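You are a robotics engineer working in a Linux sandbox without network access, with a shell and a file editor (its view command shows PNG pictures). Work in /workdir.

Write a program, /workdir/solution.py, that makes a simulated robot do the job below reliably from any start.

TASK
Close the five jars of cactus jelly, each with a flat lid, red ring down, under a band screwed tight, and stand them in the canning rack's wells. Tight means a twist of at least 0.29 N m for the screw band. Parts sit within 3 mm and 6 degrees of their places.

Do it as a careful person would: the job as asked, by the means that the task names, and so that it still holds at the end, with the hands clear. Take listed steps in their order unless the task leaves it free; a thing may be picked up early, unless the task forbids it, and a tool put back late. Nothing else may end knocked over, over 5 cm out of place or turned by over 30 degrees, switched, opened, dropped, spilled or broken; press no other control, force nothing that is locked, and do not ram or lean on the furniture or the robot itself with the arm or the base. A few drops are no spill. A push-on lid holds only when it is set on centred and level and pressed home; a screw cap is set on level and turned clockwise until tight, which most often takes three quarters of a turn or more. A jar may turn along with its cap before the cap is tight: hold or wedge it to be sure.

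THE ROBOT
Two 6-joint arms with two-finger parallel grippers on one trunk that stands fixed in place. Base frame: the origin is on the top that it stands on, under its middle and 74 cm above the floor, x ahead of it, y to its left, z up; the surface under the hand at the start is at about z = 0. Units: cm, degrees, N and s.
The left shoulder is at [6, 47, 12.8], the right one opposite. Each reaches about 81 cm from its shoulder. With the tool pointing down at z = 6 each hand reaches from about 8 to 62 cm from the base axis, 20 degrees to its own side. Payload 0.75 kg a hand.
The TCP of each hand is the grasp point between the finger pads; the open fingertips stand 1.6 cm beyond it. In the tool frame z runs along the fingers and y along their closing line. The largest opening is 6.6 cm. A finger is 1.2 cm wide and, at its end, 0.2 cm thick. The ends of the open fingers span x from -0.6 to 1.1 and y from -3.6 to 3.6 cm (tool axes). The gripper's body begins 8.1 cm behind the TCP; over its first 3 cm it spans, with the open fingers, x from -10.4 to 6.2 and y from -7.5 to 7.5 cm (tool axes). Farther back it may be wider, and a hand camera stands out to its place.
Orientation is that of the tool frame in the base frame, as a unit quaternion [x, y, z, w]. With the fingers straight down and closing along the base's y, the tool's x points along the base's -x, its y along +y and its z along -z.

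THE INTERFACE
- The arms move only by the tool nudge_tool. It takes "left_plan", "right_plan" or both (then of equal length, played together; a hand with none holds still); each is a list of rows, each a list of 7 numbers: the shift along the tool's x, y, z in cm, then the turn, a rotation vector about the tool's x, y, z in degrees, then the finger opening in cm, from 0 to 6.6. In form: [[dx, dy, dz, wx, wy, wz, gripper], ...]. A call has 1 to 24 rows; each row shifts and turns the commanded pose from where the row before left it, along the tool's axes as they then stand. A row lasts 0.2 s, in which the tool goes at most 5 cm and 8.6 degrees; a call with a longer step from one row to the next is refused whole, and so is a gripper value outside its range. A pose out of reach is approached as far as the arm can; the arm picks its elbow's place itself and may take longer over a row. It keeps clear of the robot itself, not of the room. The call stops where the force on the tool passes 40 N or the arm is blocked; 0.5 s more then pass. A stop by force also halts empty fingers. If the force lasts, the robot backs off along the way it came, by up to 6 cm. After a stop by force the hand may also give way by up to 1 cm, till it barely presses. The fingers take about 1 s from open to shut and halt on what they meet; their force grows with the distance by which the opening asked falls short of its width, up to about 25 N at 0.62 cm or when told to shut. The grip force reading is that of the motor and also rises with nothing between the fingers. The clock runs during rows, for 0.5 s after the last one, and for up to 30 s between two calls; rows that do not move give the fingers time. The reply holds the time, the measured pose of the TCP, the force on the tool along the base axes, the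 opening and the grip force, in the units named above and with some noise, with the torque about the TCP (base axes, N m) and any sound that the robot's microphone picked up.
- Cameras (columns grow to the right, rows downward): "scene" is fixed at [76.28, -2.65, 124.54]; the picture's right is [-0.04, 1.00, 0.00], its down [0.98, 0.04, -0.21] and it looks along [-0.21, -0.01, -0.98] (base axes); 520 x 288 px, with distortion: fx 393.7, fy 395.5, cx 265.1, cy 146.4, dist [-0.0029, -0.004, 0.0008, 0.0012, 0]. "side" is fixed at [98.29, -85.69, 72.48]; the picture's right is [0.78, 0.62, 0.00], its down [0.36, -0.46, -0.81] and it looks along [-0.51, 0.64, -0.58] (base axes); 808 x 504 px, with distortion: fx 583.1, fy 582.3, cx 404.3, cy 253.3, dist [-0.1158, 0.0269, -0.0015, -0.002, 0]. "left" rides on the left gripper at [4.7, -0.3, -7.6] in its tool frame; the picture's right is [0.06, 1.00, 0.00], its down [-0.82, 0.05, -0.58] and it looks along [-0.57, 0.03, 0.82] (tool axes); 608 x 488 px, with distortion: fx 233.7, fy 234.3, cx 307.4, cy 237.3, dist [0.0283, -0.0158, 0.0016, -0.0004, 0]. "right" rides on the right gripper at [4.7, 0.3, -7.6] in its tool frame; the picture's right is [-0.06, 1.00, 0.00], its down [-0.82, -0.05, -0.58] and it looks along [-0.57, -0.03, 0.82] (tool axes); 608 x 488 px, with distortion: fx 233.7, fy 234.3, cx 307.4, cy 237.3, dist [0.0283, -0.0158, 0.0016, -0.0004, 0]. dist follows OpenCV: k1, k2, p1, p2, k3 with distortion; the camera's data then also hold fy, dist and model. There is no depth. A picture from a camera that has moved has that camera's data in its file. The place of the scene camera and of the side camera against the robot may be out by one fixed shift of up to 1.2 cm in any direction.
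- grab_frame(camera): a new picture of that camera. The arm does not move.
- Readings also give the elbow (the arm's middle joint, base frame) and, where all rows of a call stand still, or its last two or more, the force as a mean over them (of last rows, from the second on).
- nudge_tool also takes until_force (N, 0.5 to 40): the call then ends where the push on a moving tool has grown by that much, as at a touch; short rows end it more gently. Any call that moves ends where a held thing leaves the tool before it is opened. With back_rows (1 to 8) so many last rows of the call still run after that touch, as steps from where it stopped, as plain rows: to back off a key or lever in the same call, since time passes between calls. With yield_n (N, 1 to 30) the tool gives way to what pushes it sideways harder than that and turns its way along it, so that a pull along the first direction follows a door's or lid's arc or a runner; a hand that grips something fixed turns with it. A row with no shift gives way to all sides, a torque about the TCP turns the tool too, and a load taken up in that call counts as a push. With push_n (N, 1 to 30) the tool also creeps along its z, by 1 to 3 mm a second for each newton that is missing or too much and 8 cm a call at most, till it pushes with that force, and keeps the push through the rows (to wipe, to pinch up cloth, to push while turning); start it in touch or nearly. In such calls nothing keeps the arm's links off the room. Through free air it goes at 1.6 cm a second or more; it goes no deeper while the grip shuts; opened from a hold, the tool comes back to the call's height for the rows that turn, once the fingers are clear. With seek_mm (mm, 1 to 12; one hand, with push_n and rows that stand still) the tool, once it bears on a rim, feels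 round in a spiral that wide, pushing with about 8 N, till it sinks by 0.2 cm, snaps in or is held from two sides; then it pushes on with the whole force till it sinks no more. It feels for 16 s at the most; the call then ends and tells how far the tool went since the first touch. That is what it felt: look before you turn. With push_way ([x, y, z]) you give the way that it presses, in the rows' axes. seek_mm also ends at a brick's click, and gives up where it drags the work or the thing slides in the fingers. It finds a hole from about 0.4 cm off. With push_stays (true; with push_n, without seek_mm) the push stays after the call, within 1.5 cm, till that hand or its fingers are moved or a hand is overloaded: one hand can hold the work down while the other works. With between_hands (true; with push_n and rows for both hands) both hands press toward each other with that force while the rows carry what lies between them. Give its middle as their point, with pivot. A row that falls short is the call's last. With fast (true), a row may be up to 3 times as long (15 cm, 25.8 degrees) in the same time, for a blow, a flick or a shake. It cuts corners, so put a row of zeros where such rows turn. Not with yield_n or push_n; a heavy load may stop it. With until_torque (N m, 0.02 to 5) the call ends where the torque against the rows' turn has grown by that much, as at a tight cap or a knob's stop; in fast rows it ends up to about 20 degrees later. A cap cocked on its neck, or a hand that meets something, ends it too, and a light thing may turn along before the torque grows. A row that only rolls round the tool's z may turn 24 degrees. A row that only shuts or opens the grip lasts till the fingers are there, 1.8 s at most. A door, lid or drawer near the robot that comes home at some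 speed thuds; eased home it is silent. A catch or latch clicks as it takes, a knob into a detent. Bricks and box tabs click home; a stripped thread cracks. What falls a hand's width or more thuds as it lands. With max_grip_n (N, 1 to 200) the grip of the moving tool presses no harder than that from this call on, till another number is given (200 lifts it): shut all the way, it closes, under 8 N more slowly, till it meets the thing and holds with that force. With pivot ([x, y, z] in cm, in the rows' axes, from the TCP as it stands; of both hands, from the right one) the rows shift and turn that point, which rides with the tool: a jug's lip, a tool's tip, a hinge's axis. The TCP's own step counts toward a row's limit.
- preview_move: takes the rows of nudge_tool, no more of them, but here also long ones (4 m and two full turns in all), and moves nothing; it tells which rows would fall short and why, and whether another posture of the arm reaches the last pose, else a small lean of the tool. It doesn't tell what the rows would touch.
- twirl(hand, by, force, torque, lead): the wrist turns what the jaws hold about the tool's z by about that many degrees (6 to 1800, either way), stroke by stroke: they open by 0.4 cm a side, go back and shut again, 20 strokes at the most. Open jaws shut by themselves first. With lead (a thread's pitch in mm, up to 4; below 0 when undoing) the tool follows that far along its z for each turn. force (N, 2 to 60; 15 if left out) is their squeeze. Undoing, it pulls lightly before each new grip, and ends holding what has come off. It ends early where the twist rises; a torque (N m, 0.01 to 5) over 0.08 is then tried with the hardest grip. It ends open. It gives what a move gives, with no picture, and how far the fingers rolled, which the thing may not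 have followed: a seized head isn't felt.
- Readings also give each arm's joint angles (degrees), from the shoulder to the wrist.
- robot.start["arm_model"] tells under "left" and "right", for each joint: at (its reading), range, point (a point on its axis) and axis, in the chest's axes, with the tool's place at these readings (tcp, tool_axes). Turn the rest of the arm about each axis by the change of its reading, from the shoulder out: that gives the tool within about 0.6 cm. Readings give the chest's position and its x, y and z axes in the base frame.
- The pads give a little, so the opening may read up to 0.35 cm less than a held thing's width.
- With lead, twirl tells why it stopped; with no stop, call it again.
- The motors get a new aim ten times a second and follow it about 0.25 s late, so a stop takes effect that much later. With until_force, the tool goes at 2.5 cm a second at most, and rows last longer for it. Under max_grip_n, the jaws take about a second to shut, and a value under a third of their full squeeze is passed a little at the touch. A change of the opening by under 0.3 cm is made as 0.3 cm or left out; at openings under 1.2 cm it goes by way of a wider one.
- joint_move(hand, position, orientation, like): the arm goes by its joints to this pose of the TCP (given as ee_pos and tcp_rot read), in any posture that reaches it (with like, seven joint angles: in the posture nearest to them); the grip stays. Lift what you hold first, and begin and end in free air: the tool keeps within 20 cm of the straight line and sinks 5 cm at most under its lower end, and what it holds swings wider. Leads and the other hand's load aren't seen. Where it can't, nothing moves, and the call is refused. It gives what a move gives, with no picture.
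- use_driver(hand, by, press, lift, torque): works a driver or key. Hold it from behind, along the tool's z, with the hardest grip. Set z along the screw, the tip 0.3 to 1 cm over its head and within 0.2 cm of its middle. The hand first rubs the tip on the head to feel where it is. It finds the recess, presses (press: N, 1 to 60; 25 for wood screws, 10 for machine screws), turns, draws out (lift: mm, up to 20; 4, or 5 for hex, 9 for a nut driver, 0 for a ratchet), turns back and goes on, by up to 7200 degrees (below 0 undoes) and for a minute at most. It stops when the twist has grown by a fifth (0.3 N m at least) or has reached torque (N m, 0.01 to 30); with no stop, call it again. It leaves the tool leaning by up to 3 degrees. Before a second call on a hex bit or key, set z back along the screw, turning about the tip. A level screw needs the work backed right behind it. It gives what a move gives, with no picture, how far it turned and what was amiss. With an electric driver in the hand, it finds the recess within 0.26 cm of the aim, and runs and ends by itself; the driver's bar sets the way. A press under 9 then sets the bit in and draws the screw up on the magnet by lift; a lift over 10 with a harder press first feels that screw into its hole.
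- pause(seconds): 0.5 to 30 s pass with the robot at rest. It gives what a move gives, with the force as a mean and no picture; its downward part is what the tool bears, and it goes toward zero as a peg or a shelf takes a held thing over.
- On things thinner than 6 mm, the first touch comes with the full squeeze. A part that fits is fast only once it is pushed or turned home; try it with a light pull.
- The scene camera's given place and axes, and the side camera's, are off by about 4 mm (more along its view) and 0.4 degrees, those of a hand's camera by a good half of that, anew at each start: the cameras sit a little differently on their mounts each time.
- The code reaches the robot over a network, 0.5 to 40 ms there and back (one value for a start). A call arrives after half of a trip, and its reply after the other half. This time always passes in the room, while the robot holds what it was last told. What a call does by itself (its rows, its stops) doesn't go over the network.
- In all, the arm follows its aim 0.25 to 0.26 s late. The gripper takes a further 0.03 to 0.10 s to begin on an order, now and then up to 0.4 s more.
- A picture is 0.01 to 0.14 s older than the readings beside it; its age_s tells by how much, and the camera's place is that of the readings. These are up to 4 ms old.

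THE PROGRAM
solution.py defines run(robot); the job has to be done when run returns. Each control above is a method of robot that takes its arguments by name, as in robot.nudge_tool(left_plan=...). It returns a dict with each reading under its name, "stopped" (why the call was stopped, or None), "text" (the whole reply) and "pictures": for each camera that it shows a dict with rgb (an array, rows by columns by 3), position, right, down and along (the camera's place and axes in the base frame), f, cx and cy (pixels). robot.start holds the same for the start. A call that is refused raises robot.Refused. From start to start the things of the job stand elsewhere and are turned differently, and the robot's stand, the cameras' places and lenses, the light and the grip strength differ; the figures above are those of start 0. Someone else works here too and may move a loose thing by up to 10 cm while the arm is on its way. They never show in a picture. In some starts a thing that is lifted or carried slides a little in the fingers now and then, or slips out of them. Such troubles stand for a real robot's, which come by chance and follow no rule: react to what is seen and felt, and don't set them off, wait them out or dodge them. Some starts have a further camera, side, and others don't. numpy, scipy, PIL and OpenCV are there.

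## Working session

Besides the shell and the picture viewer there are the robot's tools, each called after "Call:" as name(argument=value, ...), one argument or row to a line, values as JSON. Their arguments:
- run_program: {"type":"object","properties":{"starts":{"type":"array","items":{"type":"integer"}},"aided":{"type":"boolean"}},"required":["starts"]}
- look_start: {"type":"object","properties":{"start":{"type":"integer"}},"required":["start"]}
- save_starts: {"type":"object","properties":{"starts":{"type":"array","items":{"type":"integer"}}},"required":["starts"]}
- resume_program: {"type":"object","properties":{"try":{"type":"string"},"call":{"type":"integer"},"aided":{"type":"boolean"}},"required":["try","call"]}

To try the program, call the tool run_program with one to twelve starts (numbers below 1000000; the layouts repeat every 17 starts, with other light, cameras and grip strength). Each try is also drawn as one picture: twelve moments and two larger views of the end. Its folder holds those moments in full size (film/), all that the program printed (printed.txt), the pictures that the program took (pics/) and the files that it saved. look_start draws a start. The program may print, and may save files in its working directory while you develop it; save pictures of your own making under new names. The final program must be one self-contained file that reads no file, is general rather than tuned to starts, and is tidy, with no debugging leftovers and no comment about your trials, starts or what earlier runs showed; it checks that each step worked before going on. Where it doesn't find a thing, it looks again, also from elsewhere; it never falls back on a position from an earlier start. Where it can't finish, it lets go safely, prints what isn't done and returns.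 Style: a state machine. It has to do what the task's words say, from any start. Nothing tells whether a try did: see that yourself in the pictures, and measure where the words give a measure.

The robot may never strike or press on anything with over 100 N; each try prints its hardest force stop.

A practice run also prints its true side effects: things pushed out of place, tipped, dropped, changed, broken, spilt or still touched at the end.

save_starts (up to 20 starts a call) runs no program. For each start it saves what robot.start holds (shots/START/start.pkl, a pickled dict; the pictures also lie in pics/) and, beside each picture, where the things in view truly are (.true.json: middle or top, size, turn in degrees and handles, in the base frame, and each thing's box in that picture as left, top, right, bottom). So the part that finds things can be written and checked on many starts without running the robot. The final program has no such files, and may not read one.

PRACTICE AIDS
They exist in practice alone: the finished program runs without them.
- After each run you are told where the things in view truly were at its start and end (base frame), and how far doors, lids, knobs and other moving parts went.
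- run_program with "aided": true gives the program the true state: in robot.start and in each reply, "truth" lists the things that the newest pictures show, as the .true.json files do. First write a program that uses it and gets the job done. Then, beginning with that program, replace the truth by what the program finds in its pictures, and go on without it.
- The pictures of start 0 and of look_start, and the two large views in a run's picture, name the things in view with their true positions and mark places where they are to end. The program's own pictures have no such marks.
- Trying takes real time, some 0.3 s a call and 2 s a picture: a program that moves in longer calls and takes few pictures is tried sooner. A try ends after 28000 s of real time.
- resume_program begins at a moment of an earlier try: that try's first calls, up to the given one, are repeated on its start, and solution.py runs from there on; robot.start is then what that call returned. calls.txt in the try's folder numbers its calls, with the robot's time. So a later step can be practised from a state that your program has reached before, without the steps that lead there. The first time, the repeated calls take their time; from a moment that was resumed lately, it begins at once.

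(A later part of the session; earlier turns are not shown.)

```bash
cd /workdir && cat src/d_find.py src/e_room.py src/z_dev.py
```

```text
# ---------------------------------------------------------------- finding the parts

USUAL_TOP = {"lid": 2.58, "band": 2.65, "jar": 10.6}


def kind_by_colour(shot, centre, normal=UP):
    red, _, grey = colour_shares(shot, centre, normal, [0.6, 1.4, 2.1])
    _, gold_rim, grey_rim = colour_shares(shot, centre, normal, [3.0, 3.2, 3.4])
    if gold_rim > 0.35:
        return "band"
    if red > 0.15:
        return "jar"
    return "lid" if min(grey, grey_rim) > 0.5 else None


def parts_in(shot, kinds, height, rough=False):
    """The parts of these kinds that a picture shows with their tops near a height. Rough, while its tilt is unknown."""
    found = []
    for centre, score in zip(*round_things(shot, height, 36)):
        kind, distance = kind_by_colour(shot, centre), size(centre - shot.origin)
        if score > 0.45 and kind in kinds:
            part = locate(shot, kind, centre, UP, 1.0, 0.1 * distance if rough else 1.6, 8.0)
            if part.quality > 0.35 and part.shown > 0.4:
                found.append(part)
    return found


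def on_plane(shot, point, height):
    """Where the line of sight through a point meets a level plane."""
    way = point - shot.origin
    return shot.origin + way * (height - shot.origin[2]) / way[2]


def adjust(arm, shots, kinds):
    """Calibrates an arm by pictures of the parts as they lie."""
    places = {}
    for rough in (True, False):
        arm.model.sightings = []
        for shot in shots:
            arm.place(shot)
            for part in parts_in(shot, kinds, USUAL_TOP[kinds[0]], rough):
                at = on_plane(shot, part.centre, USUAL_TOP[part.kind])
                near = [key for key in places if key[0] == part.kind and apart(places[key], at) < 4.5]
                if part.shown > 0.6 and size(at - shot.origin) < (33 if rough else 38):
                    arm.note(shot, near[0] if near else (part.kind, at.tobytes()), USUAL_TOP[part.kind], part)
            if rough and arm.model.sightings:
                places = arm.model.calibrate()
    if len(arm.model.sightings) < 6:
        raise Trouble(f"the {arm.hand} camera sees too few parts to be calibrated")
    arm.model.calibrate()


# ---------------------------------------------------------------- the fixtures

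CARD_SIZE, CARD_LEAN = (30.4, 42.0), 28.0
MAT_SIZE, MAT_TOP = (32.8, 40.2), 1.0
BOARD_SIZE = (33.0, 27.6)
RACK_RADIUS, RACK_FLOOR = 12.3, 0.8
WELLS, WELL_CIRCLE, WELL_HEIGHT = 5, 8.33, 3.65


class Spot:
    """Where a fixture stands and how it is turned."""

    def __init__(self, x, y, yaw=0.0, quality=0.0):
        self.origin, self.yaw, self.axes, self.quality = np.array([x, y, 0.0]), yaw, turn(UP, yaw), quality

    def world(self, points):
        return np.asarray(points, float) @ self.axes.T + self.origin

    def local(self, points):
        return (np.asarray(points, float) - self.origin) @ self.axes

    def inside(self, point, extent):
        """How far a point lies inside the fixture's edge."""
        return float(np.min(np.array(extent) / 2 - np.abs(self.local(point)[:2])))


def frame_outline(length, width):
    """Points round a rectangle and the outward way at each."""
    run = np.linspace(-0.46, 0.46, 16)[:, None]
    sides = [(sign * a * depth / 2 + run * b * breadth, sign * a + 0 * run)
             for a, b, depth, breadth in ((EX, EY, length, width), (EY, EX, width, length)) for sign in (1, -1)]
    return np.vstack([side[0] for side in sides]), np.vstack([side[1] for side in sides])


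def outline(name):
    if name == "rack":
        return RACK_RADIUS * spokes(UP, 48) + RACK_FLOOR * UP, spokes(UP, 48)
    if name == "card":
        points, outward = frame_outline(*CARD_SIZE)
        lean, low = turn(EY, 90 - CARD_LEAN), points[:, 0] > -0.15 * CARD_SIZE[0]
        return (points[low] - CARD_SIZE[0] / 2 * EX) @ lean.T, outward[low] @ lean.T
    points, outward = frame_outline(*(MAT_SIZE if name == "mat" else BOARD_SIZE))
    return points + MAT_TOP * UP, outward


def fit_outline(shot, name, middle, spans):
    """Finds a pale fixture on the wooden top, by the step in colour round it; spans are x, y and turn."""
    points, outward = outline(name)
    r, g, b = np.moveaxis(cv2.GaussianBlur(shot.image, (0, 0), 0.8), 2, 0)
    warmth = np.where((r + g + b > 130) & (shot.clear > 0), (r - b + 2 * (r - g)) / (r + g + b + 30), np.nan)
    best, spans = np.array(middle, float), np.array(spans, float)
    for step in (1.2, 0.4, 0.15):
        steps = np.array([step, step, 2.5 * step])
        xs, ys, yaws = (at + gap * np.arange(-(span // gap), span // gap + 1) for at, span, gap in zip(best, spans, steps))
        places, found = np.array(list(itertools.product(xs, ys, [0.0])))[:, None], []
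        for yaw in yaws:
            inner, outer = (shot.pick(warmth, shot.project(places + (points + side * (0.3 + step / 2) * outward) @ turn(UP, yaw).T))
                            for side in (-1, 1))
            score = np.mean(np.tanh(np.nan_to_num(outer - inner) / 0.05), 1)
            found.append((score.max(), *places[score.argmax(), 0, :2], yaw))
        quality, *best = max(found)
        spans = np.minimum(spans, 1.5 * steps)
    return Spot(*best, quality)


def wells_of(rack):
    return [rack.world(WELL_CIRCLE * heading(72.0 * k) + WELL_HEIGHT * UP) for k in range(WELLS)]


def find_rack(shot, guess, span):
    """The rack's place by its plate, and its turn by its rings; of the five like turns, the nearest to the guess."""
    x, y = fit_outline(shot, "rack", (*guess.origin[:2], 0.0), (span, span, 0.0)).origin[:2]
    shifts = np.array(list(itertools.product(range(-6, 7, 2), repeat=2)))

    def rings_show(rack):
        drawn = [edge_pixels(shot, edge, well, UP, 40)[1:3] for well in wells_of(rack) for edge in EDGES["well"]]
        pixels, outward = np.concatenate(drawn, axis=1)
        strength = np.maximum(shot.edge_strength(pixels[:, None] + shifts, outward, GREY, 0, 1.4), 0)
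        return np.sum(shot.shows(pixels[:, None] + shifts) * strength / (strength + 4), 0).max()

    return max((Spot(x, y, guess.yaw + yaw) for yaw in np.arange(-36, 36, 1.5)), key=rings_show)


def wells_in(shot, rack, numbers=range(WELLS)):
    """The rings that a picture shows well, by their numbers."""
    seen = {k: locate(shot, "well", wells_of(rack)[k], UP, 0.8, 0.5, 1.0) for k in numbers}
    return {k: well for k, well in seen.items() if well.quality > 0.38 and well.shown > 0.5}


def rack_through(centres, weights, guess):
    """The rack whose wells lie nearest to these centres; a single well leaves its turn as guessed."""
    numbers = list(centres)
    given = np.array([centres[k][:2] for k in numbers])

    def misfit(x):
        gaps = (np.array(wells_of(Spot(*x)))[numbers, :2] - given) * np.array(weights)[:, None]
        return np.r_[gaps.ravel(), 0.02 * (x[2] - guess.yaw)]

    return Spot(*least_squares(misfit, [*guess.origin[:2], guess.yaw], loss="soft_l1", f_scale=0.06).x)


class Room:
    """The fixtures and the loose parts as they were last seen."""

    def __init__(self, scene):
        self.parts = []
        self.fit(scene)

    def fit(self, scene):
        self.card = fit_outline(scene, "card", (28, -5, 0), (14, 16, 24))
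        self.mat = fit_outline(scene, "mat", (52, 28, 0), (14, 14, 15))
        self.board = fit_outline(scene, "board", (52, -40, 0), (14, 14, 15))
        self.rack = fit_outline(scene, "rack", (50, -5, 0), (20, 20, 0))

    def floor(self, point):
        """The height of the surface under a point."""
        if max(self.mat.inside(point, MAT_SIZE), self.board.inside(point, BOARD_SIZE)) > 0:
            return MAT_TOP
        return RACK_FLOOR if apart(point, self.rack.origin) < RACK_RADIUS else 0.0

    def shift(self, by):
        self.card, self.mat, self.board, self.rack = (
            Spot(*(spot.origin + by)[:2], spot.yaw) for spot in (self.card, self.mat, self.board, self.rack))

    def card_distance(self, points):
        half = np.array([*CARD_SIZE, 1.0]) / 2
        return beyond(np.abs(self.card.local(points) @ turn(EY, 90 - CARD_LEAN) + half * [1, 0, 1]) - half).min()

    def distance(self, points, spare=()):
        """The least distance of these points from the card, the rack and the parts, but for the spared ones."""
        gaps = [self.card_distance(points)]
        gaps += [part.distance(points).min() for part in self.parts if part not in spare]
        if self.rack not in spare:
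            gaps.append(Part("rack", at_height(self.rack.origin, BULK["rack"][1])).distance(points).min())
        return float(min(gaps))

    def hide_card(self, shot):
        """Its drawings of bands and jars are not to be taken for parts."""
        points = self.card.world(box((-CARD_SIZE[0], 0), np.array([-0.5, 0.5]) * CARD_SIZE[1], (0, 0)) @ turn(EY, 90 - CARD_LEAN).T)
        ahead = points[unit(points - shot.origin) @ shot.axes[2] > 0.45]
        if len(ahead) > 2:
            shot.hide(ahead, 2)

    def of_kind(self, *kinds):
        return [part for part in self.parts if part.kind in kinds]

    def at(self, part):
        """What is now known to be in a part's place."""
        return next((known for known in self.of_kind(part.kind) if apart(known.centre, part.centre) < 3.5), part)

    def forget(self, *parts):
        self.parts = [part for part in self.parts if part not in parts]

    def learn(self, part):
        """Takes note of a part, in place of whatever was known to be there."""
        self.forget(*[known for known in self.parts if apart(known.centre + known.foot, part.centre + part.foot) < 2 * 3.5])
        self.parts.append(part)
        return part
import pickle, time, glob as _glob  # DEV
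np.set_printoptions(precision=2, suppress=True, linewidth=200)  # DEV
RESUME, STOP, T0, LINK, SHOTS = None, None, time.time(), [None], []  # DEV
NAMES = {"lid": "flat lid", "band": "screw band", "jar": "jelly jar", "closed jar": "screw band"}  # DEV
def log(*a):  # DEV
    with open("log.txt", "a") as f: _print(LINK[0].count if LINK[0] else 0, *a, file=f)  # DEV
import builtins; _print = builtins.print  # DEV
def print(*a):  # DEV
    log(*a)  # DEV
    if not str(a[0]).startswith("  !"): _print(LINK[0].count if LINK[0] else 0, *a)  # DEV
def keep(arm, shot):  # DEV
    SHOTS.append((arm.link.count, arm.hand, shot.origin, shot.axes, shot.tool, shot.q, arm.width, shot.focal, shot.middle, shot.dist, arm.held and (arm.held.kind, arm.held.centre, arm.held.normal)))  # DEV
    pickle.dump(SHOTS, open("shots.pkl", "wb"))  # DEV
def nearest_true(link, name, at):  # DEV
    return min([t for t in link.truth or [] if t["name"] == name], key=lambda t: size(np.array(t["centre"]) - at), default=None)  # DEV
def tell(job, tag, part, fresh=False):  # DEV
    text = ""  # DEV
    if fresh and job.link.truth: job.scene()  # DEV
    mid = part.centre - part.normal * {"lid": 0.18, "band": 0.83, "jar": 4.8, "closed jar": 0.83}[part.kind]  # DEV
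    t = nearest_true(job.link, NAMES[part.kind], mid)  # DEV
    if t: text = "| true %s d %s tilt %s" % (t["centre"], mid - t["centre"], t["tilt"])  # DEV
    log(tag, part.kind, part.centre, "lean %.1f q %.2f %.2f" % (part.lean, part.quality, part.shown), text)  # DEV
def angles(stroke):  # DEV
    link = stroke.arm.link  # DEV
    if not link.truth or not WATCH: return ""  # DEV
    link.call("grab_frame", camera="side" if "side" in WATCH else "scene")  # DEV
    j, b = nearest_true(link, "jelly jar", stroke.centre), nearest_true(link, "screw band", stroke.centre)  # DEV
    return "jar %s %s band %s %s" % (j["centre"], j["yaw"], b["centre"], b["yaw"])  # DEV
WATCH = ""  # DEV
def checkpoint(job, state):  # DEV
    LINK[0] = job.link  # DEV
    name = getattr(state, "func", state).__name__  # DEV
    log("==", name, "t %.0f real %.0f" % (job.link.reading["t"], time.time() - T0))  # DEV
    robot, reading = job.link.robot, job.link.reading  # DEV
    plays = [a.__dict__.pop("play", None) for a in (job.left, job.right)]  # DEV
    job.link.robot, job.link.reading = None, {k: v for k, v in reading.items() if k != "pictures"}  # DEV
    known = [a.known for a in (job.left, job.right)]  # DEV
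    job.left.known = job.right.known = (None, None)  # DEV
    pickle.dump((job, state), open("state_%d.pkl" % job.link.count, "wb"))  # DEV
    job.link.robot, job.link.reading = robot, reading  # DEV
    for a, play in zip((job.left, job.right), plays): a.__dict__.update({"play": play} if play else {})  # DEV
    if STOP and STOP(job, name): raise SystemExit  # DEV
def dev_run(robot):  # DEV
    if not RESUME: return run(robot)  # DEV
    job, state = pickle.load(open(sorted(_glob.glob("/workdir/runs/%s*/state_%d.pkl" % RESUME))[0], "rb"))  # DEV
    job.link.robot, job.link.truth = robot, robot.start.get("truth")  # DEV
    if EDIT: state = EDIT(job) or state  # DEV
    job.run(state)  # DEV
EDIT, HALT = None, False  # DEV
def trace(job, arm, kind):  # DEV
    inner = arm.play  # DEV
    def play(rows, **options):  # DEV
        inner(rows, **options)  # DEV
        F, (p, r) = arm.read("contact_force"), arm.pose  # DEV
        job.link.call("grab_frame", camera=arm.hand)  # DEV
        t = nearest_true(job.link, NAMES[kind], p)  # DEV
        log("   ~ corner", p + r @ CORNER, "F", F, "w", arm.width, arm.read("finger_force"), "rows", len(rows), t and (t["centre"], t["tilt"]), [u["centre"] for u in job.link.truth if "rack" in u["name"]])  # DEV
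    arm.play = play  # DEV
```

```bash
cd /workdir && sed -n 1,420p src/f_job.py
```

```text
# ---------------------------------------------------------------- the job

JAR_HEIGHT, CLOSED_HEIGHT = BULK["jar"][1], BULK["closed jar"][1]
JAR_WEIGHT = 4.0
KINDS = ("jar", "lid", "band")  # in the order in which they are put together
TIGHT = 0.29  # N m
MOST_TROUBLES, MOST_SETBACKS = 40, 8  # in all, and without any progress between them
NECK_GRIP = 1.4  # below the mouth
BODY_GRIP, BODY_CHORD = 6.4, 0.78  # above the foot, and short of the axis
ENTRY_LEAN = 8.0  # a jar's lean as it enters its ring
BODY_PITCHES, YAWS = (44.0, 52.0, 60.0), (0, 10, -10, 20, -20, 30, -30)
PRESS_POINT, PRESS_OPENING = np.array([0.2, 0.0, TIP_Z]), 6.25
# Views for calibration: ahead, aside, distance, pitch, roll and yaw.
VIEWS = [(-6, -6, 28, 0, 0, 0), (-4, 6, 26, 0, 60, 0), (0, 0, 24, 5, 130, 0), (0, -3, 24, 10, 60, 0), (8, 0, 26, 30, 0, 0),
         (0, -3, 24, 15, -60, 0), (-2, 2, 24, 5, -130, 0), (-3, -2, 22, 22, -55, 35), (-2, -3, 22, 28, 0, -30)]


class Grip:
    """Where a point of the tool goes, counted from the top of a part, and how the tool is turned.

    Its stops are the places that it passes there: how far ahead, and how far up."""

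    def __init__(self, point, offset, r, stops=((0.0, 0.0), (-3.0, 3.0))):
        self.point, self.offset, self.r = point, offset, r
        self.ahead = unit(cross(r[:, 1], UP))
        self.stops = [offset + ahead * self.ahead + up * UP for ahead, up in stops]


def lid_grips(yaw, normal, height):
    """A lid is wider than the hand opens, so the fingers' corners take it just short of its middle."""
    for off, pitch in itertools.product((0, 20, -20, 40, -40), (20, 28, 36, 43, 12, 5) if height > 1 else (5, 12)):
        depth, tilt = min(0.42, height - np.sin(pitch * RADIAN)), swing(UP, normal)
        yield Grip(CORNER, tilt @ (-(0.68 - 0.006 * (pitch - 20)) * heading(yaw + off) - depth * UP), tilt @ attitude(yaw + off, pitch))


def band_grips(yaw, normal):
    """A band is pinched by its wall."""
    for off, pitch, side in itertools.product((0, 25, -25, 50, -50), (15, 3, 27), (1, -1)):
        r = swing(UP, normal) @ attitude(yaw + off, pitch)
        yield Grip(PAD, -side * 3.25 * r[:, 1] - (0.55 - 0.5 * np.sin(pitch * RADIAN)) * normal, r)


def neck_grips(yaw, pitch):
    return [Grip(PAD, -NECK_GRIP * UP, attitude(yaw + off, pitch)) for off in YAWS]


def body_grips(yaw, pitch, in_rack=False):
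    """A closed jar is wider than the hand opens, too."""
    stops = ((-2.5, 0.0), (0.0, -1.2), (0.2, 4.5)) if in_rack else ((-3.5, 2.0), (0.0, -1.0), (0.6, 2.0))
    return [Grip(CORNER, (BODY_GRIP - CLOSED_HEIGHT) * UP - BODY_CHORD * heading(yaw + off), attitude(yaw + off, pitch), stops)
            for off in YAWS]


def crowding(gap):
    """The cost of having no more room than this."""
    return np.exp(-1.5 * np.maximum(gap, -5.0))


def levelled(r, held):
    """The tool's axes, turned so that what it holds is level."""
    return swing(r @ held.normal, UP) @ r


def seen_well(part, quality=0.4):
    return part.quality > quality and part.shown > 0.3


class Work(Part):
    """The jar that is being closed: the kind of part that is uppermost on it, and how far its band has been turned."""

    def __init__(self, centre, closed=False):
        super().__init__("jar", centre)
        self.top, self.strokes, self.tight = "band" if closed else "jar", int(closed), closed


class Job:
    """The states of the job. Each does one step, checks it, and gives the state that comes next."""

    def __init__(self, robot):
        self.link, self.room = Link(robot), Room(Shot(robot.start["pictures"]["scene"]))
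        self.arms = self.left, self.right = [Arm(self.link, hand, self.room) for hand in ("left", "right")]
        self.busy = self.left  # the arm that worked last
        self.station = None  # the spot of the mat where the jars are closed
        self.work = None
        self.stowed = {}  # the closed jars, by their wells
        self.free_twists = []  # what it takes to turn a band that is still loose
        self.troubles = self.setbacks = 0

    def run(self, state):
        while state:
            checkpoint(self, state)  # DEV
            try:
                state = state()
            except Trouble as trouble:
                state = self.recover(trouble)

    @property
    def change(self):
        """A step that has failed is tried again from another side."""
        return (0, 0, 12, -12, 22, -22)[self.setbacks % 6]

    # ------------------------------------------------------------ looking

    def make_way_for(self, arm):
        """One arm works at a time; the other waits on its own side."""
        (self.left if arm is self.right else self.right).park()
        self.busy = arm
        return arm

    def scene(self):
        return Shot(self.link.call("grab_frame", camera="scene")["pictures"]["scene"])

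    def domain(self, arm):
        """The fixture that an arm takes its parts from, and their kinds."""
        return (self.room.mat, ("lid", "band")) if arm is self.left else (self.room.board, ("jar",))

    def loose(self, kind):
        return [part for part in self.room.of_kind(kind) if part is not self.work]

    def missing(self, kind):
        """How many parts of a kind must be lying loose without being known."""
        used = self.work is not None and KINDS.index(kind) <= KINDS.index(self.work.top)
        held = sum(arm.held.kind in (kind, "closed jar") for arm in self.arms if arm.held)
        return WELLS - len(self.stowed) - used - held - len(self.loose(kind))

    def notice(self, shot, kinds):
        """Takes note of the loose parts that a picture shows near by. One too many is one that has been moved."""
        self.room.hide_card(shot)
        taken = [jar for jar in (self.work, *self.stowed.values()) if jar]
        found = [part for part in parts_in(shot, kinds, USUAL_TOP[kinds[0]] - 0.5) if part.shown > 0.55
                 and size(part.centre - shot.origin) < 40 and all(apart(part.centre, jar.centre) > 6 for jar in taken)]
        new = [part for part in found if all(apart(part.centre, known.centre) > 3.5 for known in self.loose(part.kind))]
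        for part in found:
            self.room.learn(part)
        for part in new:
            tell(self, "new", part)  # DEV
            unseen = [known for known in self.loose(part.kind) if known not in found and apart(known.centre, part.centre) < 12]
            if unseen and self.missing(part.kind) < 0:
                self.room.forget(min(unseen, key=lambda known: apart(known.centre, part.centre)))

    def search(self, arm):
        """Looks over an arm's side of the top, from place after place, till all its parts are known."""
        fixture, kinds = self.domain(arm)
        for ahead, aside in ((0, 0), (8, -9), (8, 9), (-10, 9), (-10, -9), (0, -22), (0, 22)):
            if max(map(self.missing, kinds)) > 0:
                place = fixture.world([ahead, aside, USUAL_TOP[kinds[0]]])
                self.notice(self.make_way_for(arm).view(place, 22, 15, yaw=self.change), kinds)

    def calibrate(self, arm):
        """Learns the errors of an arm's readings. Gives the rack and the parts as that arm sees them."""
        room, (fixture, kinds) = self.room, self.domain(arm)
        axes = turn(UP, arm.facing(fixture.origin))
        middle = at_height(arm.shoulder, USUAL_TOP[kinds[0]]) + min(apart(arm.shoulder, fixture.origin), 45) * axes[:, 0]
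        shots = [arm.view(middle + axes @ [ahead, aside, 0], *pose, study_fingers=True) for ahead, aside, *pose in VIEWS]
        for shot in shots:
            room.hide_card(shot)
        adjust(arm, shots, kinds)
        rack = room.rack
        for distance, pitch in ((24, 25), (20, 46)):
            shot = arm.view(at_height(rack.origin, WELL_HEIGHT), distance, pitch)
            rack = find_rack(shot, rack, 4.0)
            for k, well in wells_in(shot, rack).items():
                arm.note(shot, ("well", k), WELL_HEIGHT, well)
        places = arm.model.calibrate()
        wells = {key[1]: at for key, at in places.items() if key[0] == "well"}
        if len(wells) < 3:
            raise Trouble("the rack's wells are not seen")
        log("calibrated", arm.hand, len(arm.model.sightings), arm.model.error, arm.model.fitness, len(wells), rack.yaw)  # DEV
        arm.park()
        return rack_through(wells, np.ones(len(wells)), rack), [Part(key[0], at) for key, at in places.items() if key[0] in kinds]

    def join_frames(self, seen):
        """Each arm tells how far off the rack is, though not quite which way; together they tell where it is."""
        def misfit(x):
            return [apart(x, arm.shoulder) - apart(rack.origin, arm.shoulder) for arm, (rack, _) in seen.items()]

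        origin = at_height(least_squares(misfit, self.room.rack.origin[:2]).x, 0.0)
        log("scene shift", origin - self.room.rack.origin, origin)  # DEV
        self.room.shift(origin - self.room.rack.origin)
        for arm, (rack, parts) in seen.items():
            error = arm.facing(origin) - arm.facing(rack.origin)
            arm.model.error[0] += error * arm.model.axes[0, 2]
            for part in parts:
                self.room.learn(part.moved(arm.shoulder - turn(UP, error) @ arm.shoulder, turn(UP, error)))
            self.room.rack = Spot(*origin[:2], rack.yaw + error)
            log("  ", arm.hand, "%.2f %.2f" % (error, self.room.rack.yaw))  # DEV

    def examine(self, shot, part, reach=2.5):
        """Finds a part again in a picture from close by. Where it is gone, notes what is seen instead."""
        found = locate(shot, part.kind, part.centre, part.normal, reach, 0.6 * reach, 8.0)
        self.room.forget(part)
        tell(self, "examine", found)  # DEV
        if seen_well(found) and abs(found.centre[2] - part.centre[2]) < 1.8:
            if reach < 2 or kind_by_colour(shot, found.centre, found.normal) in (part.kind, None):
                return self.room.learn(found)
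        self.notice(shot, ("jar",) if part.kind == "jar" else ("lid", "band"))
        raise Trouble(f"the {part.kind} is not where it was")

    def measure_hold(self, arm, shot):
        """Finds how a part sits in the fingers, where it may have slid or swivelled, and masks it in the picture."""
        (p, r), held, fits = shot.tool, arm.held, []
        guess = held.moved(p, r)
        searches = [partial(locate_held, shot, held, 0.6, 6), partial(locate_held, shot, held, 1.5, 36)]
        if held.kind in ("lid", "band"):
            searches.insert(0, lambda: locate(shot, held.kind, guess.centre, guess.normal, 1.2, 0.8, 10.0).moved(-r.T @ p, r.T))
        for search in searches:
            found = search()
            log("hold", found.kind, "q %.2f %.2f" % (found.quality, found.shown), "moved", r @ (found.centre - held.centre), "%.1f" % angle_between(found.normal, held.normal), "w", arm.width, arm.read("finger_force"), "ahead/up", ((r @ (found.centre - CORNER)) @ np.array([cross(r[:, 1], UP), UP]).T), arm.touches(found))  # DEV
            fits += [found] if seen_well(found, 0.3) and arm.touches(found) else []
            if fits and fits[-1].quality > 0.45:
                break
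        if fits:
            arm.held = max(fits, key=lambda fit: fit.quality - 0.04 * size(fit.centre - held.centre))
            tell(self, "hold", arm.held.moved(p, r))  # DEV
            shot.hide(arm.held.moved(p, r).outline(), 4)
        return bool(fits)

    def check_hold(self, arm):
        shot = arm.look()
        if not (arm.gripping and (self.measure_hold(arm, shot) or arm.load)):
            raise Trouble(f"the {arm.held.kind} does not sit in the fingers as it should")
        return shot

    def top_of_work(self, arm):
        """The part that is uppermost on the jar in work, which may have been moved."""
        jar, others = self.work, [*self.stowed.values(), *self.loose("jar")]
        for distance, pitch in ((15, 20), (26, 15)):
            shot = arm.view(jar.centre, distance, pitch, yaw=self.change)
            self.room.hide_card(shot)
            tops = [top for top in parts_in(shot, KINDS, jar.centre[2] + 0.4) if abs(top.centre[2] - jar.centre[2]) < 2.5
                    and apart(top.centre, jar.centre) < 12 and all(apart(top.centre, other.centre) > 5 for other in others)]
            if tops:
                top = min(tops, key=lambda top: apart(top.centre, jar.centre))
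                log("work shows", top.kind, "off %.2f rise %.2f lean %.1f" % (apart(top.centre, jar.centre), top.centre[2] - jar.centre[2], top.lean))  # DEV
                tell(self, "top", top)  # DEV
                return top, shot
        if self.setbacks > 2:
            self.room.forget(self.work)
            self.work = None
        raise Trouble("the jar in work is not seen")

    # ------------------------------------------------------------ planning

    def room_for(self, arm, part, grip, spare=()):
        """How much room an arm has in a grip, and on the last bit of the way to it."""
        return min(arm.room_at(arm.posture(grip.point, part.centre + stop, grip.r), (part, *spare)) for stop in grip.stops)

    def best_grip(self, arm, parts, grips, spare=(), enough=0.75 * BERTH):
        """The first of these parts and its grips that has enough room, or else the one with the most."""
        tried = []
        for part in parts:
            for grip in grips(part):
                tried.append((self.room_for(arm, part, grip, spare), part, grip))
                if tried[-1][0] > enough:
                    return part, grip
        gap, part, grip = max(tried, key=lambda option: option[0], default=(-1, None, None))
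        log("  ! little room", arm.hand, "%.2f" % gap)  # DEV
        if gap < 0:
            raise Trouble(f"the {arm.hand} hand has no room to take the next part" if tried else "a part is missing")
        return part, grip

    def jar_in(self, well):
        return Part("closed jar", at_height(wells_of(self.room.rack)[well], RACK_FLOOR + CLOSED_HEIGHT))

    def waiting_jars(self):
        """The open jars in the order in which they are taken: those that crowd the rack go first."""
        return sorted(self.loose("jar"), key=lambda jar: apart(jar.centre, self.room.rack.origin))

    def gaps_round(self, jar):
        """By arm and pitch, the room in each grip on a closed jar: to the card, each well's jar and each waiting jar."""
        others, tables = [*map(self.jar_in, range(WELLS)), *self.waiting_jars()], {}
        for arm, pitch in itertools.product((self.left, self.right), BODY_PITCHES):
            table = [np.full(1 + len(others), -np.inf)]
            for grip in body_grips(arm.facing(jar.centre), pitch, apart(jar.centre, self.room.rack.origin) < RACK_RADIUS):
                postures = [arm.posture(grip.point, jar.centre + stop, grip.r) for stop in grip.stops]
                if all(q is not None for q in postures):
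                    points = np.vstack([arm.bulk(q) for q in postures])
                    gaps = [self.room.card_distance(points), *(other.distance(points).min() + 0.4 for other in others)]
                    table.append(np.minimum(gaps, 0.12 * (min(q[2] for q in postures) - 22)))
            tables[arm, pitch] = np.array(table)
        return tables

    def best_order(self, spot, at_wells):
        """The least crowded way to fill the free wells from a spot: its cost, and the first well, arm and pitch."""
        at_spot, options = self.gaps_round(Part("closed jar", spot + CLOSED_HEIGHT * UP)), []
        waiting = 1 + WELLS + np.arange(len(self.waiting_jars()))[0 if self.work else 1:]

        @cache
        def cheapest(well, filled):
            standing = [0, *(1 + k for k in (*self.stowed, *filled)), *waiting[len(filled):]]
            costs = {way: sum(crowding(tables[way][:, standing].min(1).max()) for tables in (at_spot, at_wells[well])) for way in at_spot}
            way = min(costs, key=costs.get)
            return costs[way], well, *way

        for order in itertools.permutations(set(range(WELLS)) - set(self.stowed)):
            steps = [cheapest(well, frozenset(order[:n])) for n, well in enumerate(order)]
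            options.append((sum(step[0] for step in steps), *steps[0][1:]))
        return min(options, key=lambda option: option[0])

    def gaps_in_rack(self):
        return {well: self.gaps_round(self.jar_in(well)) for well in range(WELLS) if well not in self.stowed}

    def room_to_deliver(self, arm, spot, pitch):
        jar = Part("jar", spot + JAR_HEIGHT * UP)
        return max(self.room_for(arm, jar, grip, self.room.parts) for grip in neck_grips(arm.facing(spot), pitch)[:5])

    def station_cost(self, spot, at_wells):
        if self.left.posture(PAD, spot + 17 * UP, attitude(self.left.facing(spot))) is None:
            return np.inf
        lids = sorted(apart(lid.centre, spot) for lid in self.loose("lid")) + [np.inf] * 2
        gaps = [2 * (lids[0] - 6.5), lids[1] - 10.5, max(self.room_to_deliver(self.right, spot, pitch) for pitch in (40, 50))]
        return self.best_order(spot, at_wells)[0] + crowding(np.array(gaps)).sum() + 0.1 * len(self.bands_near(spot))

    def bands_near(self, spot):
        return [band for band in self.loose("band") if apart(band.centre, spot) < 8.5]

    def free_spot(self):
        """The spot of the mat with the most room round it."""
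        spots = self.room.mat.world(box(*np.outer(np.array(MAT_SIZE) / 2 - 4.6, [-1, 1]), (MAT_TOP, MAT_TOP)))
        others = [self.station, self.station + 2 * EY, *(part.centre for part in self.room.parts)]
        return max(spots, key=lambda spot: min(11.0, *(apart(spot, at) for at in others))
                   - 0.03 * abs(apart(spot, self.left.shoulder) - 42))

    def carrying_attitude(self, arm, place):
        """The tool's axes for setting down what it holds, from the side that has room; level, if it can be held so."""
        r = arm.pose[1] if arm.held.kind == "closed jar" else levelled(arm.pose[1], arm.held)
        yaw = arm.facing(place) - bearing(cross(r[:, 1], UP))
        top = place + BULK[arm.held.kind][1] * UP
        held, arm.held = arm.held, None
        gaps = {off: arm.room_at(arm.posture(held.centre, top, turn(UP, yaw + off) @ r), [self.work]) for off in (*YAWS, 40, -40)}
        arm.held = held
        return turn(UP, yaw + max(gaps, key=lambda off: min(gaps[off], BERTH))) @ r

    # ------------------------------------------------------------ getting ready

    def survey(self):
        for arm in (self.right, self.left):
            arm.park()
        self.room.fit(self.scene())
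        self.join_frames({arm: self.calibrate(arm) for arm in self.arms})
        for arm in self.arms:
            self.search(arm)
        return self.choose_station

    def choose_station(self):
        """The jars are closed near the corner of the mat that both hands reach; the mat keeps them from turning."""
        corner = np.array([3.8, 3.8, 0.0]) - np.array([*MAT_SIZE, 0.0]) / 2
        spots = [self.room.mat.world(corner + [x, y, MAT_TOP]) for x in (0, 1.5, 3.5, 6) for y in (0, 2)]
        self.station = min(spots, key=partial(self.station_cost, at_wells=self.gaps_in_rack()))
        log("station", self.station, len(self.room.parts))  # DEV
        return self.next_step

    def next_step(self):
        """Goes on with the jar in work, or else makes room for the next one and fetches it."""
        if self.work:
            return self.inspect_station
        if len(self.stowed) == WELLS or not self.loose("jar"):
            return self.finish
        if self.left.held and self.left.held.kind == "band":
            return self.put_aside
        for band in self.bands_near(self.station):
            if not self.left.held:
                return partial(self.take_band, band, self.put_aside)
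        crowded = any(apart(lid.centre, self.station) < 14 for lid in self.loose("lid"))
        return self.take_lid if crowded and not self.left.held else self.take_jar

    def set_down(self, arm, spot):
        """Stands what an arm holds on a spot and draws the hand away. Gives the part as it then stands."""
        def top(r):
            return spot - UP * ((np.vstack([arm.held.outline(), FINGER]) - arm.held.centre) @ r[2]).min()

        kind, r = arm.held.kind, self.carrying_attitude(arm, spot)
        arm.travel(arm.held.centre, top(r) + 3 * UP, r)
        if self.measure_hold(arm, arm.look()) and kind != "closed jar":
            r = levelled(r, arm.held)
        arm.put(arm.held.centre, top(r) + 0.6 * UP, r, step=0.8, exact=0.2)
        arm.put(arm.held.centre, top(r) + (0.1 - 0.09 * arm.load) * UP, step=0.25, learn=False)
        if arm.load:
            arm.load = 0.0
            arm.shift(0.1 * UP, learn=False)
        arm.let_go(2.2 if kind == "band" else OPEN)
        if kind != "band":
            arm.shift(2.5 * cross(UP, r[:, 1]), step=0.6, learn=False)
        arm.shift(-4 * r[:, 2])
        return Part(kind, spot + BULK[kind][1] * UP)

    def put_aside(self):
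        self.room.learn(self.set_down(self.make_way_for(self.left), self.free_spot()))
        return self.next_step

    # ------------------------------------------------------------ the open jar

    def take_jar(self):
        arm = self.make_way_for(self.right)
        rooms = {pitch: min(self.room_to_deliver(arm, self.station, pitch), BERTH) for pitch in (40, 45, 35, 50, 55, 60)}
        pitches = sorted(rooms, key=lambda pitch: -rooms[pitch])[:3]

        def grips(jar):
            return [grip for pitch in pitches for grip in neck_grips(arm.facing(jar.centre) + self.change, pitch)]

        arm.open()
        jar = self.best_grip(arm, self.waiting_jars(), grips)[0]
        shot = arm.view(jar.centre, 18, 22, yaw=self.change)
        self.notice(shot, ("jar",))
        jar, grip = self.best_grip(arm, [self.examine(shot, self.room.at(jar))], grips)
        arm.travel(PAD, jar.centre + grip.offset - 3 * grip.ahead + 3 * UP, grip.r)
        jar = self.examine(arm.look(), jar, 1.2)
        arm.put(PAD, jar.centre + grip.offset - 2 * grip.ahead, step=1.0, exact=0.08)
        arm.put(PAD, jar.centre + grip.offset, step=0.5)
        if arm.fingers(5.6) < 6.1:
            raise Trouble("the fingers have missed the jar's neck")
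        self.room.forget(jar)
        arm.hold(Part("jar", jar.centre), JAR_WEIGHT)
        arm.shift(3 * UP, step=1.0)
        self.check_hold(arm)
        return partial(self.bring_jar, arm)

    def bring_jar(self, arm):
```

```bash
cd /workdir && sed -n 420,810p src/f_job.py
```

```text
    def bring_jar(self, arm):
        closed = arm.held.kind == "closed jar"
        self.set_down(arm, self.station)
        self.work = self.room.learn(Work(self.station + JAR_HEIGHT * UP, closed))
        self.setbacks *= closed
        return self.inspect_station

    # ------------------------------------------------------------ closing it

    def inspect_station(self):
        """Sees how far the jar in work has got, and whether the last part sits right."""
        arm, jar = self.make_way_for(self.left), self.work
        if not arm.held:
            arm.open()
        top, shot = self.top_of_work(arm)
        off, rise = apart(top.centre, jar.centre), top.centre[2] - jar.centre[2]
        if KINDS.index(top.kind) > KINDS.index(jar.top):
            self.setbacks = 0
        jar.top, held = top.kind, arm.held and arm.held.kind
        if top.kind == "jar":
            jar.centre = top.centre
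            return {None: self.take_lid, "lid": self.set_lid}.get(held, self.put_aside)
        if top.kind == "lid":
            if off > 3 or rise < 0.3 and off < 0.8:
                jar.centre, off = at_height(top.centre, jar.centre[2]), 0.0
            if off < 0.3 and top.lean < 4:
                return {None: self.take_band, "band": self.set_band}.get(held, self.put_aside)
            return self.put_aside if held else partial(self.take_lid, top)
        if held:
            return self.put_aside
        bare = colour_shares(shot, top.centre, top.normal, [0.6, 1.4, 2.1])[0] > 0.3
        if not jar.strokes and (bare or top.lean > 6 or 0.8 < off < 3):
            return partial(self.take_band, top)
        jar.centre = at_height(top.centre, jar.centre[2])
        return self.take_closed_jar if jar.tight and rise < 0.75 else partial(self.tighten, top)

    def choose(self, kind, part, grips):
        """The given part, or else the loose one nearest to the station, and a grip on it."""
        self.make_way_for(self.left).open()
        if part is None and not self.loose(kind):
            self.search(self.left)
        parts = [part] if part else sorted(self.loose(kind), key=lambda part: apart(part.centre, self.station))
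        return self.best_grip(self.left, parts, grips, self.under(part))

    def under(self, part):
        """The jar that a part lies on, if any."""
        return [self.work] if part and self.work and apart(part.centre, self.work.centre) < 4 else []

    def recheck(self, part, reach=2.5):
        """Looks at a lid or band from where the hand is. One that lies on the jar is not a loose part."""
        shot = self.left.look()
        if self.under(part):
            found = locate(shot, part.kind, part.centre, part.normal, 1.2, 0.8, 8.0)
            return found if seen_well(found) else part
        return self.examine(shot, part, reach)

    def take_lid(self, lid=None):
        def grips(lid):
            """A lid that lies askew on the jar is best taken from the side where it stands out."""
            normal, height = lid.normal if lid.lean > 4 else UP, max(lid.centre[2] - self.room.floor(lid.centre), 0.36)
            if self.under(lid):
                yield from lid_grips(bearing(self.work.centre - lid.centre), normal, height)
            yield from lid_grips(arm.facing(lid.centre) + self.change, normal, 0.36 if self.under(lid) else height)

        arm = self.left
        lid, grip = self.choose("lid", lid, grips)
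        arm.travel(CORNER, lid.centre - 1.5 * grip.ahead + 3.4 * UP, grip.r)
        lid = self.recheck(lid)
        grip = self.best_grip(arm, [lid], grips, self.under(lid))[1]
        arm.put(CORNER, lid.centre + grip.offset - 1.2 * grip.ahead, grip.r, step=1.2, exact=0.07)
        lid = self.recheck(lid, 1.2)
        arm.put(CORNER, lid.centre + grip.offset, step=0.4, exact=0.1)
        arm.fingers(LID_OPENING)
        if not arm.gripping:
            log("w", arm.width)  # DEV
            raise Trouble("the fingers have missed the lid")
        self.room.forget(lid)
        arm.hold(lid)
        arm.shift(3 * UP, step=1.0)
        self.check_hold(arm)
        return self.set_lid if self.work else self.next_step

    def over_jar(self, kind, height, short=0.0):
        """Brings the held part over the jar, which shows a top of this kind, till its own top is this much higher."""
        arm, top = self.left, self.work.centre
        r = self.carrying_attitude(arm, top)
        arm.travel(arm.held.centre, top + (height() + 3.0) * UP + 1.5 * cross(r[:, 1], UP), r, exact=0.2)
        found = locate(self.check_hold(arm), kind, top, UP, 1.0, 0.4, 2.0)
        log("under it", found.centre - top, "q %.2f %.2f" % (found.quality, found.shown))  # DEV
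        if not seen_well(found):
            raise Trouble("the jar is not where it was")
        self.work.centre = at_height(found.centre, top[2])
        top = self.work.centre - short * cross(r[:, 1], UP)
        arm.put(arm.held.centre, top + (height() + 1.0) * UP, levelled(arm.aim[1], arm.held), step=1.0, exact=0.06)
        arm.put(arm.held.centre, top + height() * UP, step=0.35, exact=0.06)

    def set_lid(self):
        """A lid may stay between the opened fingers; they then wipe it off on the jar's rim."""
        def hangs():
            shot = arm.look()
            guess = lid.moved(*shot.tool)
            found = locate(shot, "lid", guess.centre, guess.normal, 0.8, 0.5, 10.0)
            return seen_well(found) and size(found.centre - guess.centre) < 1.1

        arm = self.left
        self.over_jar("jar", lambda: (arm.held.centre - CORNER) @ arm.held.normal + 0.17, short=0.08)
        lid, back = arm.held, cross(UP, arm.aim[1][:, 1])
        arm.let_go()
        arm.shift(2.0 * UP, step=0.7)
        if hangs():
            log("wipe")  # DEV
            for way in (-2.5 * UP, 0.5 * back - 0.3 * UP, back, 3.5 * UP):
                arm.shift(way, step=size(way) / 5, learn=False)
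            if hangs():
                arm.fingers(LID_OPENING)
                arm.held = lid
                raise Trouble("the lid has stayed in the fingers")
        return self.inspect_station

    def take_band(self, band=None, then=None):
        def grips(band):
            return band_grips(arm.facing(band.centre) + self.change, band.normal)

        arm = self.left
        band, grip = self.choose("band", band, grips)
        arm.travel(CORNER, band.centre + 4.5 * UP + grip.ahead, grip.r)
        band = self.recheck(band)
        arm.opening = 2.6
        grip = self.best_grip(arm, [band], grips, self.under(band))[1]
        arm.travel(PAD, band.centre + grip.offset + 2 * band.normal, grip.r, (band, *self.under(band)), exact=0.12)
        arm.put(PAD, band.centre + grip.offset, step=0.6, exact=0.08)
        if not 0.4 < arm.fingers(0.0) < 1.3:
            log("w", arm.width)  # DEV
            raise Trouble("the fingers have missed the band's wall")
        self.room.forget(band)
        arm.hold(band)
        arm.shift(3 * UP, step=1.0)
        self.check_hold(arm)
        return then or (self.inspect_station if self.under(band) else self.set_band)

    def set_band(self):
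        arm = self.left
        self.over_jar("lid", lambda: 1.2)
        arm.let_go(2.0)
        arm.shift(3 * UP, step=1.0)
        return self.inspect_station

    def tighten(self, band):
        """One stroke of the wrist, with the fingertips pressed on the band's flange."""
        jar = self.work
        if jar.strokes > 7:
            raise Trouble("the band does not get tight")
        stroke = Stroke(self.left, band, self.free_twists)
        stroke.press()
        jar.strokes += 1
        jar.tight = stroke.turn(jar.strokes == 1, 28.0 if jar.strokes < 4 else 32.0)
        return self.inspect_station

    # ------------------------------------------------------------ standing it in the rack

    def take_closed_jar(self):
        cost, well, arm, pitch = self.best_order(self.work.foot, self.gaps_in_rack())
        log("plan", "%.2f" % cost, well, arm.hand, pitch)  # DEV
        self.make_way_for(arm).open()
        self.check_rack(arm, well)
        band = locate(arm.view(self.work.centre, 17, 40), "band", self.work.centre + (CLOSED_HEIGHT - JAR_HEIGHT) * UP, UP, 2.5, 0.8, 2.0)
        tell(self, "closed", band)  # DEV
        if not seen_well(band):
            raise Trouble("the closed jar is not where it was")
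        jar, grip = self.best_grip(arm, [Part("closed jar", band.centre)], lambda jar: body_grips(
            arm.facing(jar.centre), pitch), (self.work, self.room.rack), BERTH)
        at = jar.centre + grip.offset
        arm.travel(CORNER, at - 3.5 * grip.ahead + 2 * UP, grip.r, [self.work])
        arm.put(CORNER, at - 1.5 * grip.ahead, step=1.0, exact=0.08)
        seen = locate(arm.look(), "closed jar", jar.centre, UP, 0.8, 0.5, 2.0)
        log("side", seen.centre - jar.centre, seen.normal, seen.quality, seen.shown)  # DEV
        if not seen_well(seen, 0.3):
            raise Trouble("the closed jar is not where it was")
        arm.put(CORNER, at + 0.6 * grip.ahead + 0.2 * UP, step=0.3)
        arm.bear_down([(at + 0.6 * grip.ahead - sink * UP, force) for sink, force in ((0.1, 4), (0.4, 8), (0.7, 11), (1.0, 13))])
        if arm.fingers(5.7) < 6.3:
            log("w", arm.width)  # DEV
            raise Trouble("the fingers have missed the closed jar")
        self.room.forget(self.work)
        self.work = None
        arm.hold(jar.moved(at_height(arm.corner - at - 0.15 * grip.ahead, 0.0), np.eye(3)), JAR_WEIGHT)
        arm.shift(1.2 * UP, step=0.4)
        self.check_hold(arm)
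        return partial(self.stow, arm, well, pitch)

    def check_rack(self, arm, well):
        """Measures the rack from where the hand will come to this well; if it has been moved, finds it again."""
        room, free = self.room, [k for k in range(WELLS) if k not in self.stowed]
        shot = arm.view(wells_of(room.rack)[well], 19, 35, yaw=self.change)
        for jar in self.stowed.values():
            shot.hide(jar.outline(), 3)
        wells = wells_in(shot, room.rack, free)
        if well not in wells:
            self.move_rack(find_rack(arm.view(at_height(room.rack.origin, WELL_HEIGHT), 30, 20), room.rack, 11.0))
            raise Trouble("the well is not where it was")
        before = wells_of(room.rack)[well]  # DEV
        self.move_rack(rack_through({k: ring.centre for k, ring in wells.items()},
                                    [ring.quality * (2 if k == well else 1) for k, ring in wells.items()], room.rack))
        log("well", well, wells_of(room.rack)[well], "moved", wells_of(room.rack)[well] - before, "own", wells[well].centre - wells_of(room.rack)[well], {k: round(float(w.quality), 2) for k, w in wells.items()})  # DEV

    def move_rack(self, rack):
        self.room.rack = rack
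        for well, jar in self.stowed.items():
            jar.centre = self.jar_in(well).centre

    def stow(self, arm, well, pitch):
        """The jar goes into its ring lower edge first, and is righted as it sinks."""
        ring = wells_of(self.room.rack)[well]
        held, arm.held = arm.held, None
        grip = self.best_grip(arm, [self.jar_in(well)], lambda jar: body_grips(arm.facing(ring), pitch, True), [self.room.rack])[1]
        arm.held, aside = held, grip.r[:, 1]

        def pose(depth, share=1.0, off=0.0):
            """Where the jar hangs at too much of a slant for the hand to make up, the ring swivels it between the fingers."""
            slant = np.degrees(np.arcsin(grip.r @ arm.held.normal @ grip.ahead))
            lean = share * (max(ENTRY_LEAN, slant - 10) if slant > 3 else -ENTRY_LEAN)
            r = swing(grip.r @ arm.held.normal, turn(aside, max(lean, slant - 10)) @ UP) @ grip.r
            corner = levelled(grip.r, arm.held) @ (CORNER - arm.held.foot) - depth * UP + off * np.sign(lean) * grip.ahead
            return CORNER, ring + turn(aside, lean) @ corner, r

        arm.travel(*pose(-2.2))
        self.check_hold(arm)
        arm.put(*pose(-1.0, off=-0.3), step=0.6, spin_step=1.5, exact=0.07)
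        self.check_hold(arm)
        log("foot", arm.carried.foot - ring)  # DEV
        arm.put(*pose(-0.1, off=-0.3), step=0.3, learn=False)
        arm.put(*pose(0.4, off=0.1), step=0.2, learn=False)
        arm.put(*pose(1.6, off=0.05), step=0.4, learn=False)
        log("F", arm.read("contact_force"))  # DEV
        self.check_hold(arm)
        log("foot", arm.carried.foot - ring)  # DEV
        if arm.carried.foot[2] > ring[2] - 0.7 or apart(arm.carried.foot, ring) > 1.2:
            raise Trouble("the jar has not gone into its ring")
        arm.put(*pose(2.5, 0.0), step=0.3, spin_step=2.0, learn=False)
        arm.load = 0.0
        arm.put(*pose(2.9, 0.0), step=0.2, learn=False)
        tell(self, "down", arm.carried, True); log("F", arm.read("contact_force"))  # DEV
        self.leave_jar(arm, at_height(ring, RACK_FLOOR))
        return self.inspect_closed_jar

    def leave_jar(self, arm, spot):
        """The opened fingers still clamp a closed jar; they slide down and back off it."""
        at, back = arm.corner, cross(UP, arm.pose[1][:, 1])
        arm.let_go()
        self.work = self.room.learn(Work(spot + JAR_HEIGHT * UP, closed=True))
        arm.bear_down([(at + (0.25 + 0.1 * k) * back - 0.25 * k * UP, 3.5 * k) for k in range(1, 6)], slide=0.5)
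        arm.shift(1.0 * back, step=0.3, learn=False)
        arm.shift(2.0 * back + 1.5 * UP, step=0.7)

    def inspect_closed_jar(self):
        """Sees whether the closed jar stands in a well, where it was let go; then looks over the station for the next."""
        band = self.top_of_work(self.busy)[0]
        self.work.centre = band.centre - (CLOSED_HEIGHT - JAR_HEIGHT) * UP
        for well in range(WELLS):
            gap = band.centre - self.jar_in(well).centre
            if size(gap[:2]) < 1.0 and abs(gap[2]) < 0.5 and band.lean < 6:
                self.stowed[well] = self.room.learn(self.jar_in(well))
                self.work, self.setbacks = None, 0
                if len(self.stowed) < WELLS:
                    self.notice(self.busy.view(self.station, 26, 20), ("lid", "band"))
                return self.next_step
        if band.lean > 6:
            raise Trouble("the closed jar stands askew")
        return self.take_closed_jar

    # ------------------------------------------------------------ troubles, and the end

    def recover(self, trouble):
        print("Trouble:", trouble)
        self.troubles, self.setbacks = self.troubles + 1, self.setbacks + 1
        if HALT: return None  # DEV
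        if self.troubles > MOST_TROUBLES + 3 or self.setbacks > MOST_SETBACKS + 3:
            for arm in self.arms:
                arm.release()
            return self.report
        return self.regroup

    def regroup(self):
        """Gets the hands clear, finds out what they still hold, and picks the job up from there."""
        for arm in self.arms:
            if arm.held and not arm.gripping:
                if arm.held.kind == "closed jar":
                    foot = arm.carried.foot
                    self.work = self.room.learn(Work(at_height(foot, self.room.floor(foot) + JAR_HEIGHT), closed=True))
                arm.held, arm.load = None, 0.0
            arm.withdraw()
        given_up = self.troubles > MOST_TROUBLES or self.setbacks > MOST_SETBACKS
        for arm in self.arms:
            if arm.load:
                return partial(self.bring_jar, arm)
        if self.left.held and (given_up or self.setbacks > 3):
            return self.put_aside
        if given_up:
            return self.finish
        if self.station is None:
            return self.survey
        return self.inspect_closed_jar if self.work and self.work.tight else self.take_stock

    def take_stock(self):
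        if self.work:
            self.work.top = self.top_of_work(self.make_way_for(self.left))[0].kind
        for arm in self.arms:
            self.search(arm)
        return self.next_step

    def finish(self):
        if self.left.held:
            self.put_aside()
        for arm in (self.busy, *self.arms):
            arm.park()
        return self.report

    def report(self):
        undone = WELLS - len(self.stowed)
        print(f"Not done: {undone} of the jars do not stand closed in the rack." if undone else "All jars stand closed in the rack.")


class Stroke:
    """Turns a band by friction: the open fingertips press on its flange while the wrist rolls."""

    FIRST, LAST, LIGHT = -162.0, 160.0, 18.0

    def __init__(self, arm, band, free_twists):
        self.arm, self.centre, self.yaw, self.free_twists = arm, band.centre, arm.facing(band.centre), free_twists
        self.roll, self.force = self.FIRST, 0.0
        self.shift, self.tilt, self.miss = np.zeros((3, 3))

    def command(self, roll, force):
        arm, r = self.arm, to_matrix(self.tilt) @ attitude(self.yaw, 0.0, roll)
        near = arm.q + np.eye(6)[5] * (self.roll - roll) * np.sign(arm.model.axes[5, 2])
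        q = arm.model.solve(self.centre + self.shift - r @ PRESS_POINT, r, near, PRESS_POINT)[0]
        return q + arm.lead(q, np.array([0, 1, 1, 0, 0, 0]) * min(force / 4, 1), force)

    def step(self, by, force):
        """Rolls on, then trims the pose by what is felt. Gives the twist against the roll."""
        arm, count = self.arm, max(2, int(abs(by) / 8) + 1)
        commands = [self.command(self.roll + by * k / count, self.force + (force - self.force) * k / count) for k in range(1, count + 1)]
        arm.send(commands + commands[-1:] * 3)
        self.roll, self.force = self.roll + by, force
        (p, r), torque = arm.pose, arm.read("ft_torque")
        self.miss = p + r @ PRESS_POINT - self.centre
        self.tilt += 0.3 * r[:, 0] * (torque @ r[:, 0])
        self.shift = np.r_[self.shift[:2] - 0.3 * self.miss[:2], self.miss[2]]
        log("  roll %4d %2d" % (self.roll, force), "e", self.miss, "F", arm.read("contact_force"), "T", torque @ r, angles(self))  # DEV
        return -float(torque @ r[:, 2])

    def press(self):
        arm, r = self.arm, attitude(self.yaw, 0.0, self.FIRST)
        arm.travel(PRESS_POINT, self.centre + 3 * UP, r, exact=0.15)
        band = locate(arm.look(), "band", self.centre, UP, 1.0, 0.5, 3.0)
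        log("band", band.centre - self.centre, band.quality)  # DEV
        if not seen_well(band):
            raise Trouble("the band is not where it was")
        self.centre = band.centre
        arm.fingers(PRESS_OPENING)
        arm.put(PRESS_POINT, self.centre + 0.6 * UP, step=0.8, exact=0.06)
        arm.put(PRESS_POINT, self.centre, step=0.2, learn=False)
        self.step(0, 8.0)
        self.step(0, self.LIGHT)

    def turn(self, first, force):
        """Tells whether the band is tight. Where it gets stiff, the hand goes on in short steps and presses harder."""
        stiff = []
        while self.roll < self.LAST and size(self.miss[:2]) < 0.65 and len(stiff) < 10:
            twist = self.step(min(10 if stiff else 30, self.LAST - self.roll), force if stiff else self.LIGHT)
            if first and self.roll < self.FIRST + 130:
                self.free_twists.append(twist)
            else:
                twist -= np.median(self.free_twists or 0.12)
                stiff = [*stiff, twist] if twist > 0.12 else []
            if len(stiff) > 3 and np.median(stiff[-4:]) > TIGHT + 0.05:
                break
        self.step(0, 0.0)
        self.arm.put(PRESS_POINT, self.centre + 3 * UP, attitude(self.yaw, 0.0, self.roll), step=1.0)
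        log("twists", np.array(stiff), np.median(self.free_twists or 0.12))  # DEV
        return len(stiff) > 3 and np.median(stiff[-4:]) > TIGHT


def run(robot):
    job = Job(robot)
    job.run(job.survey)
```

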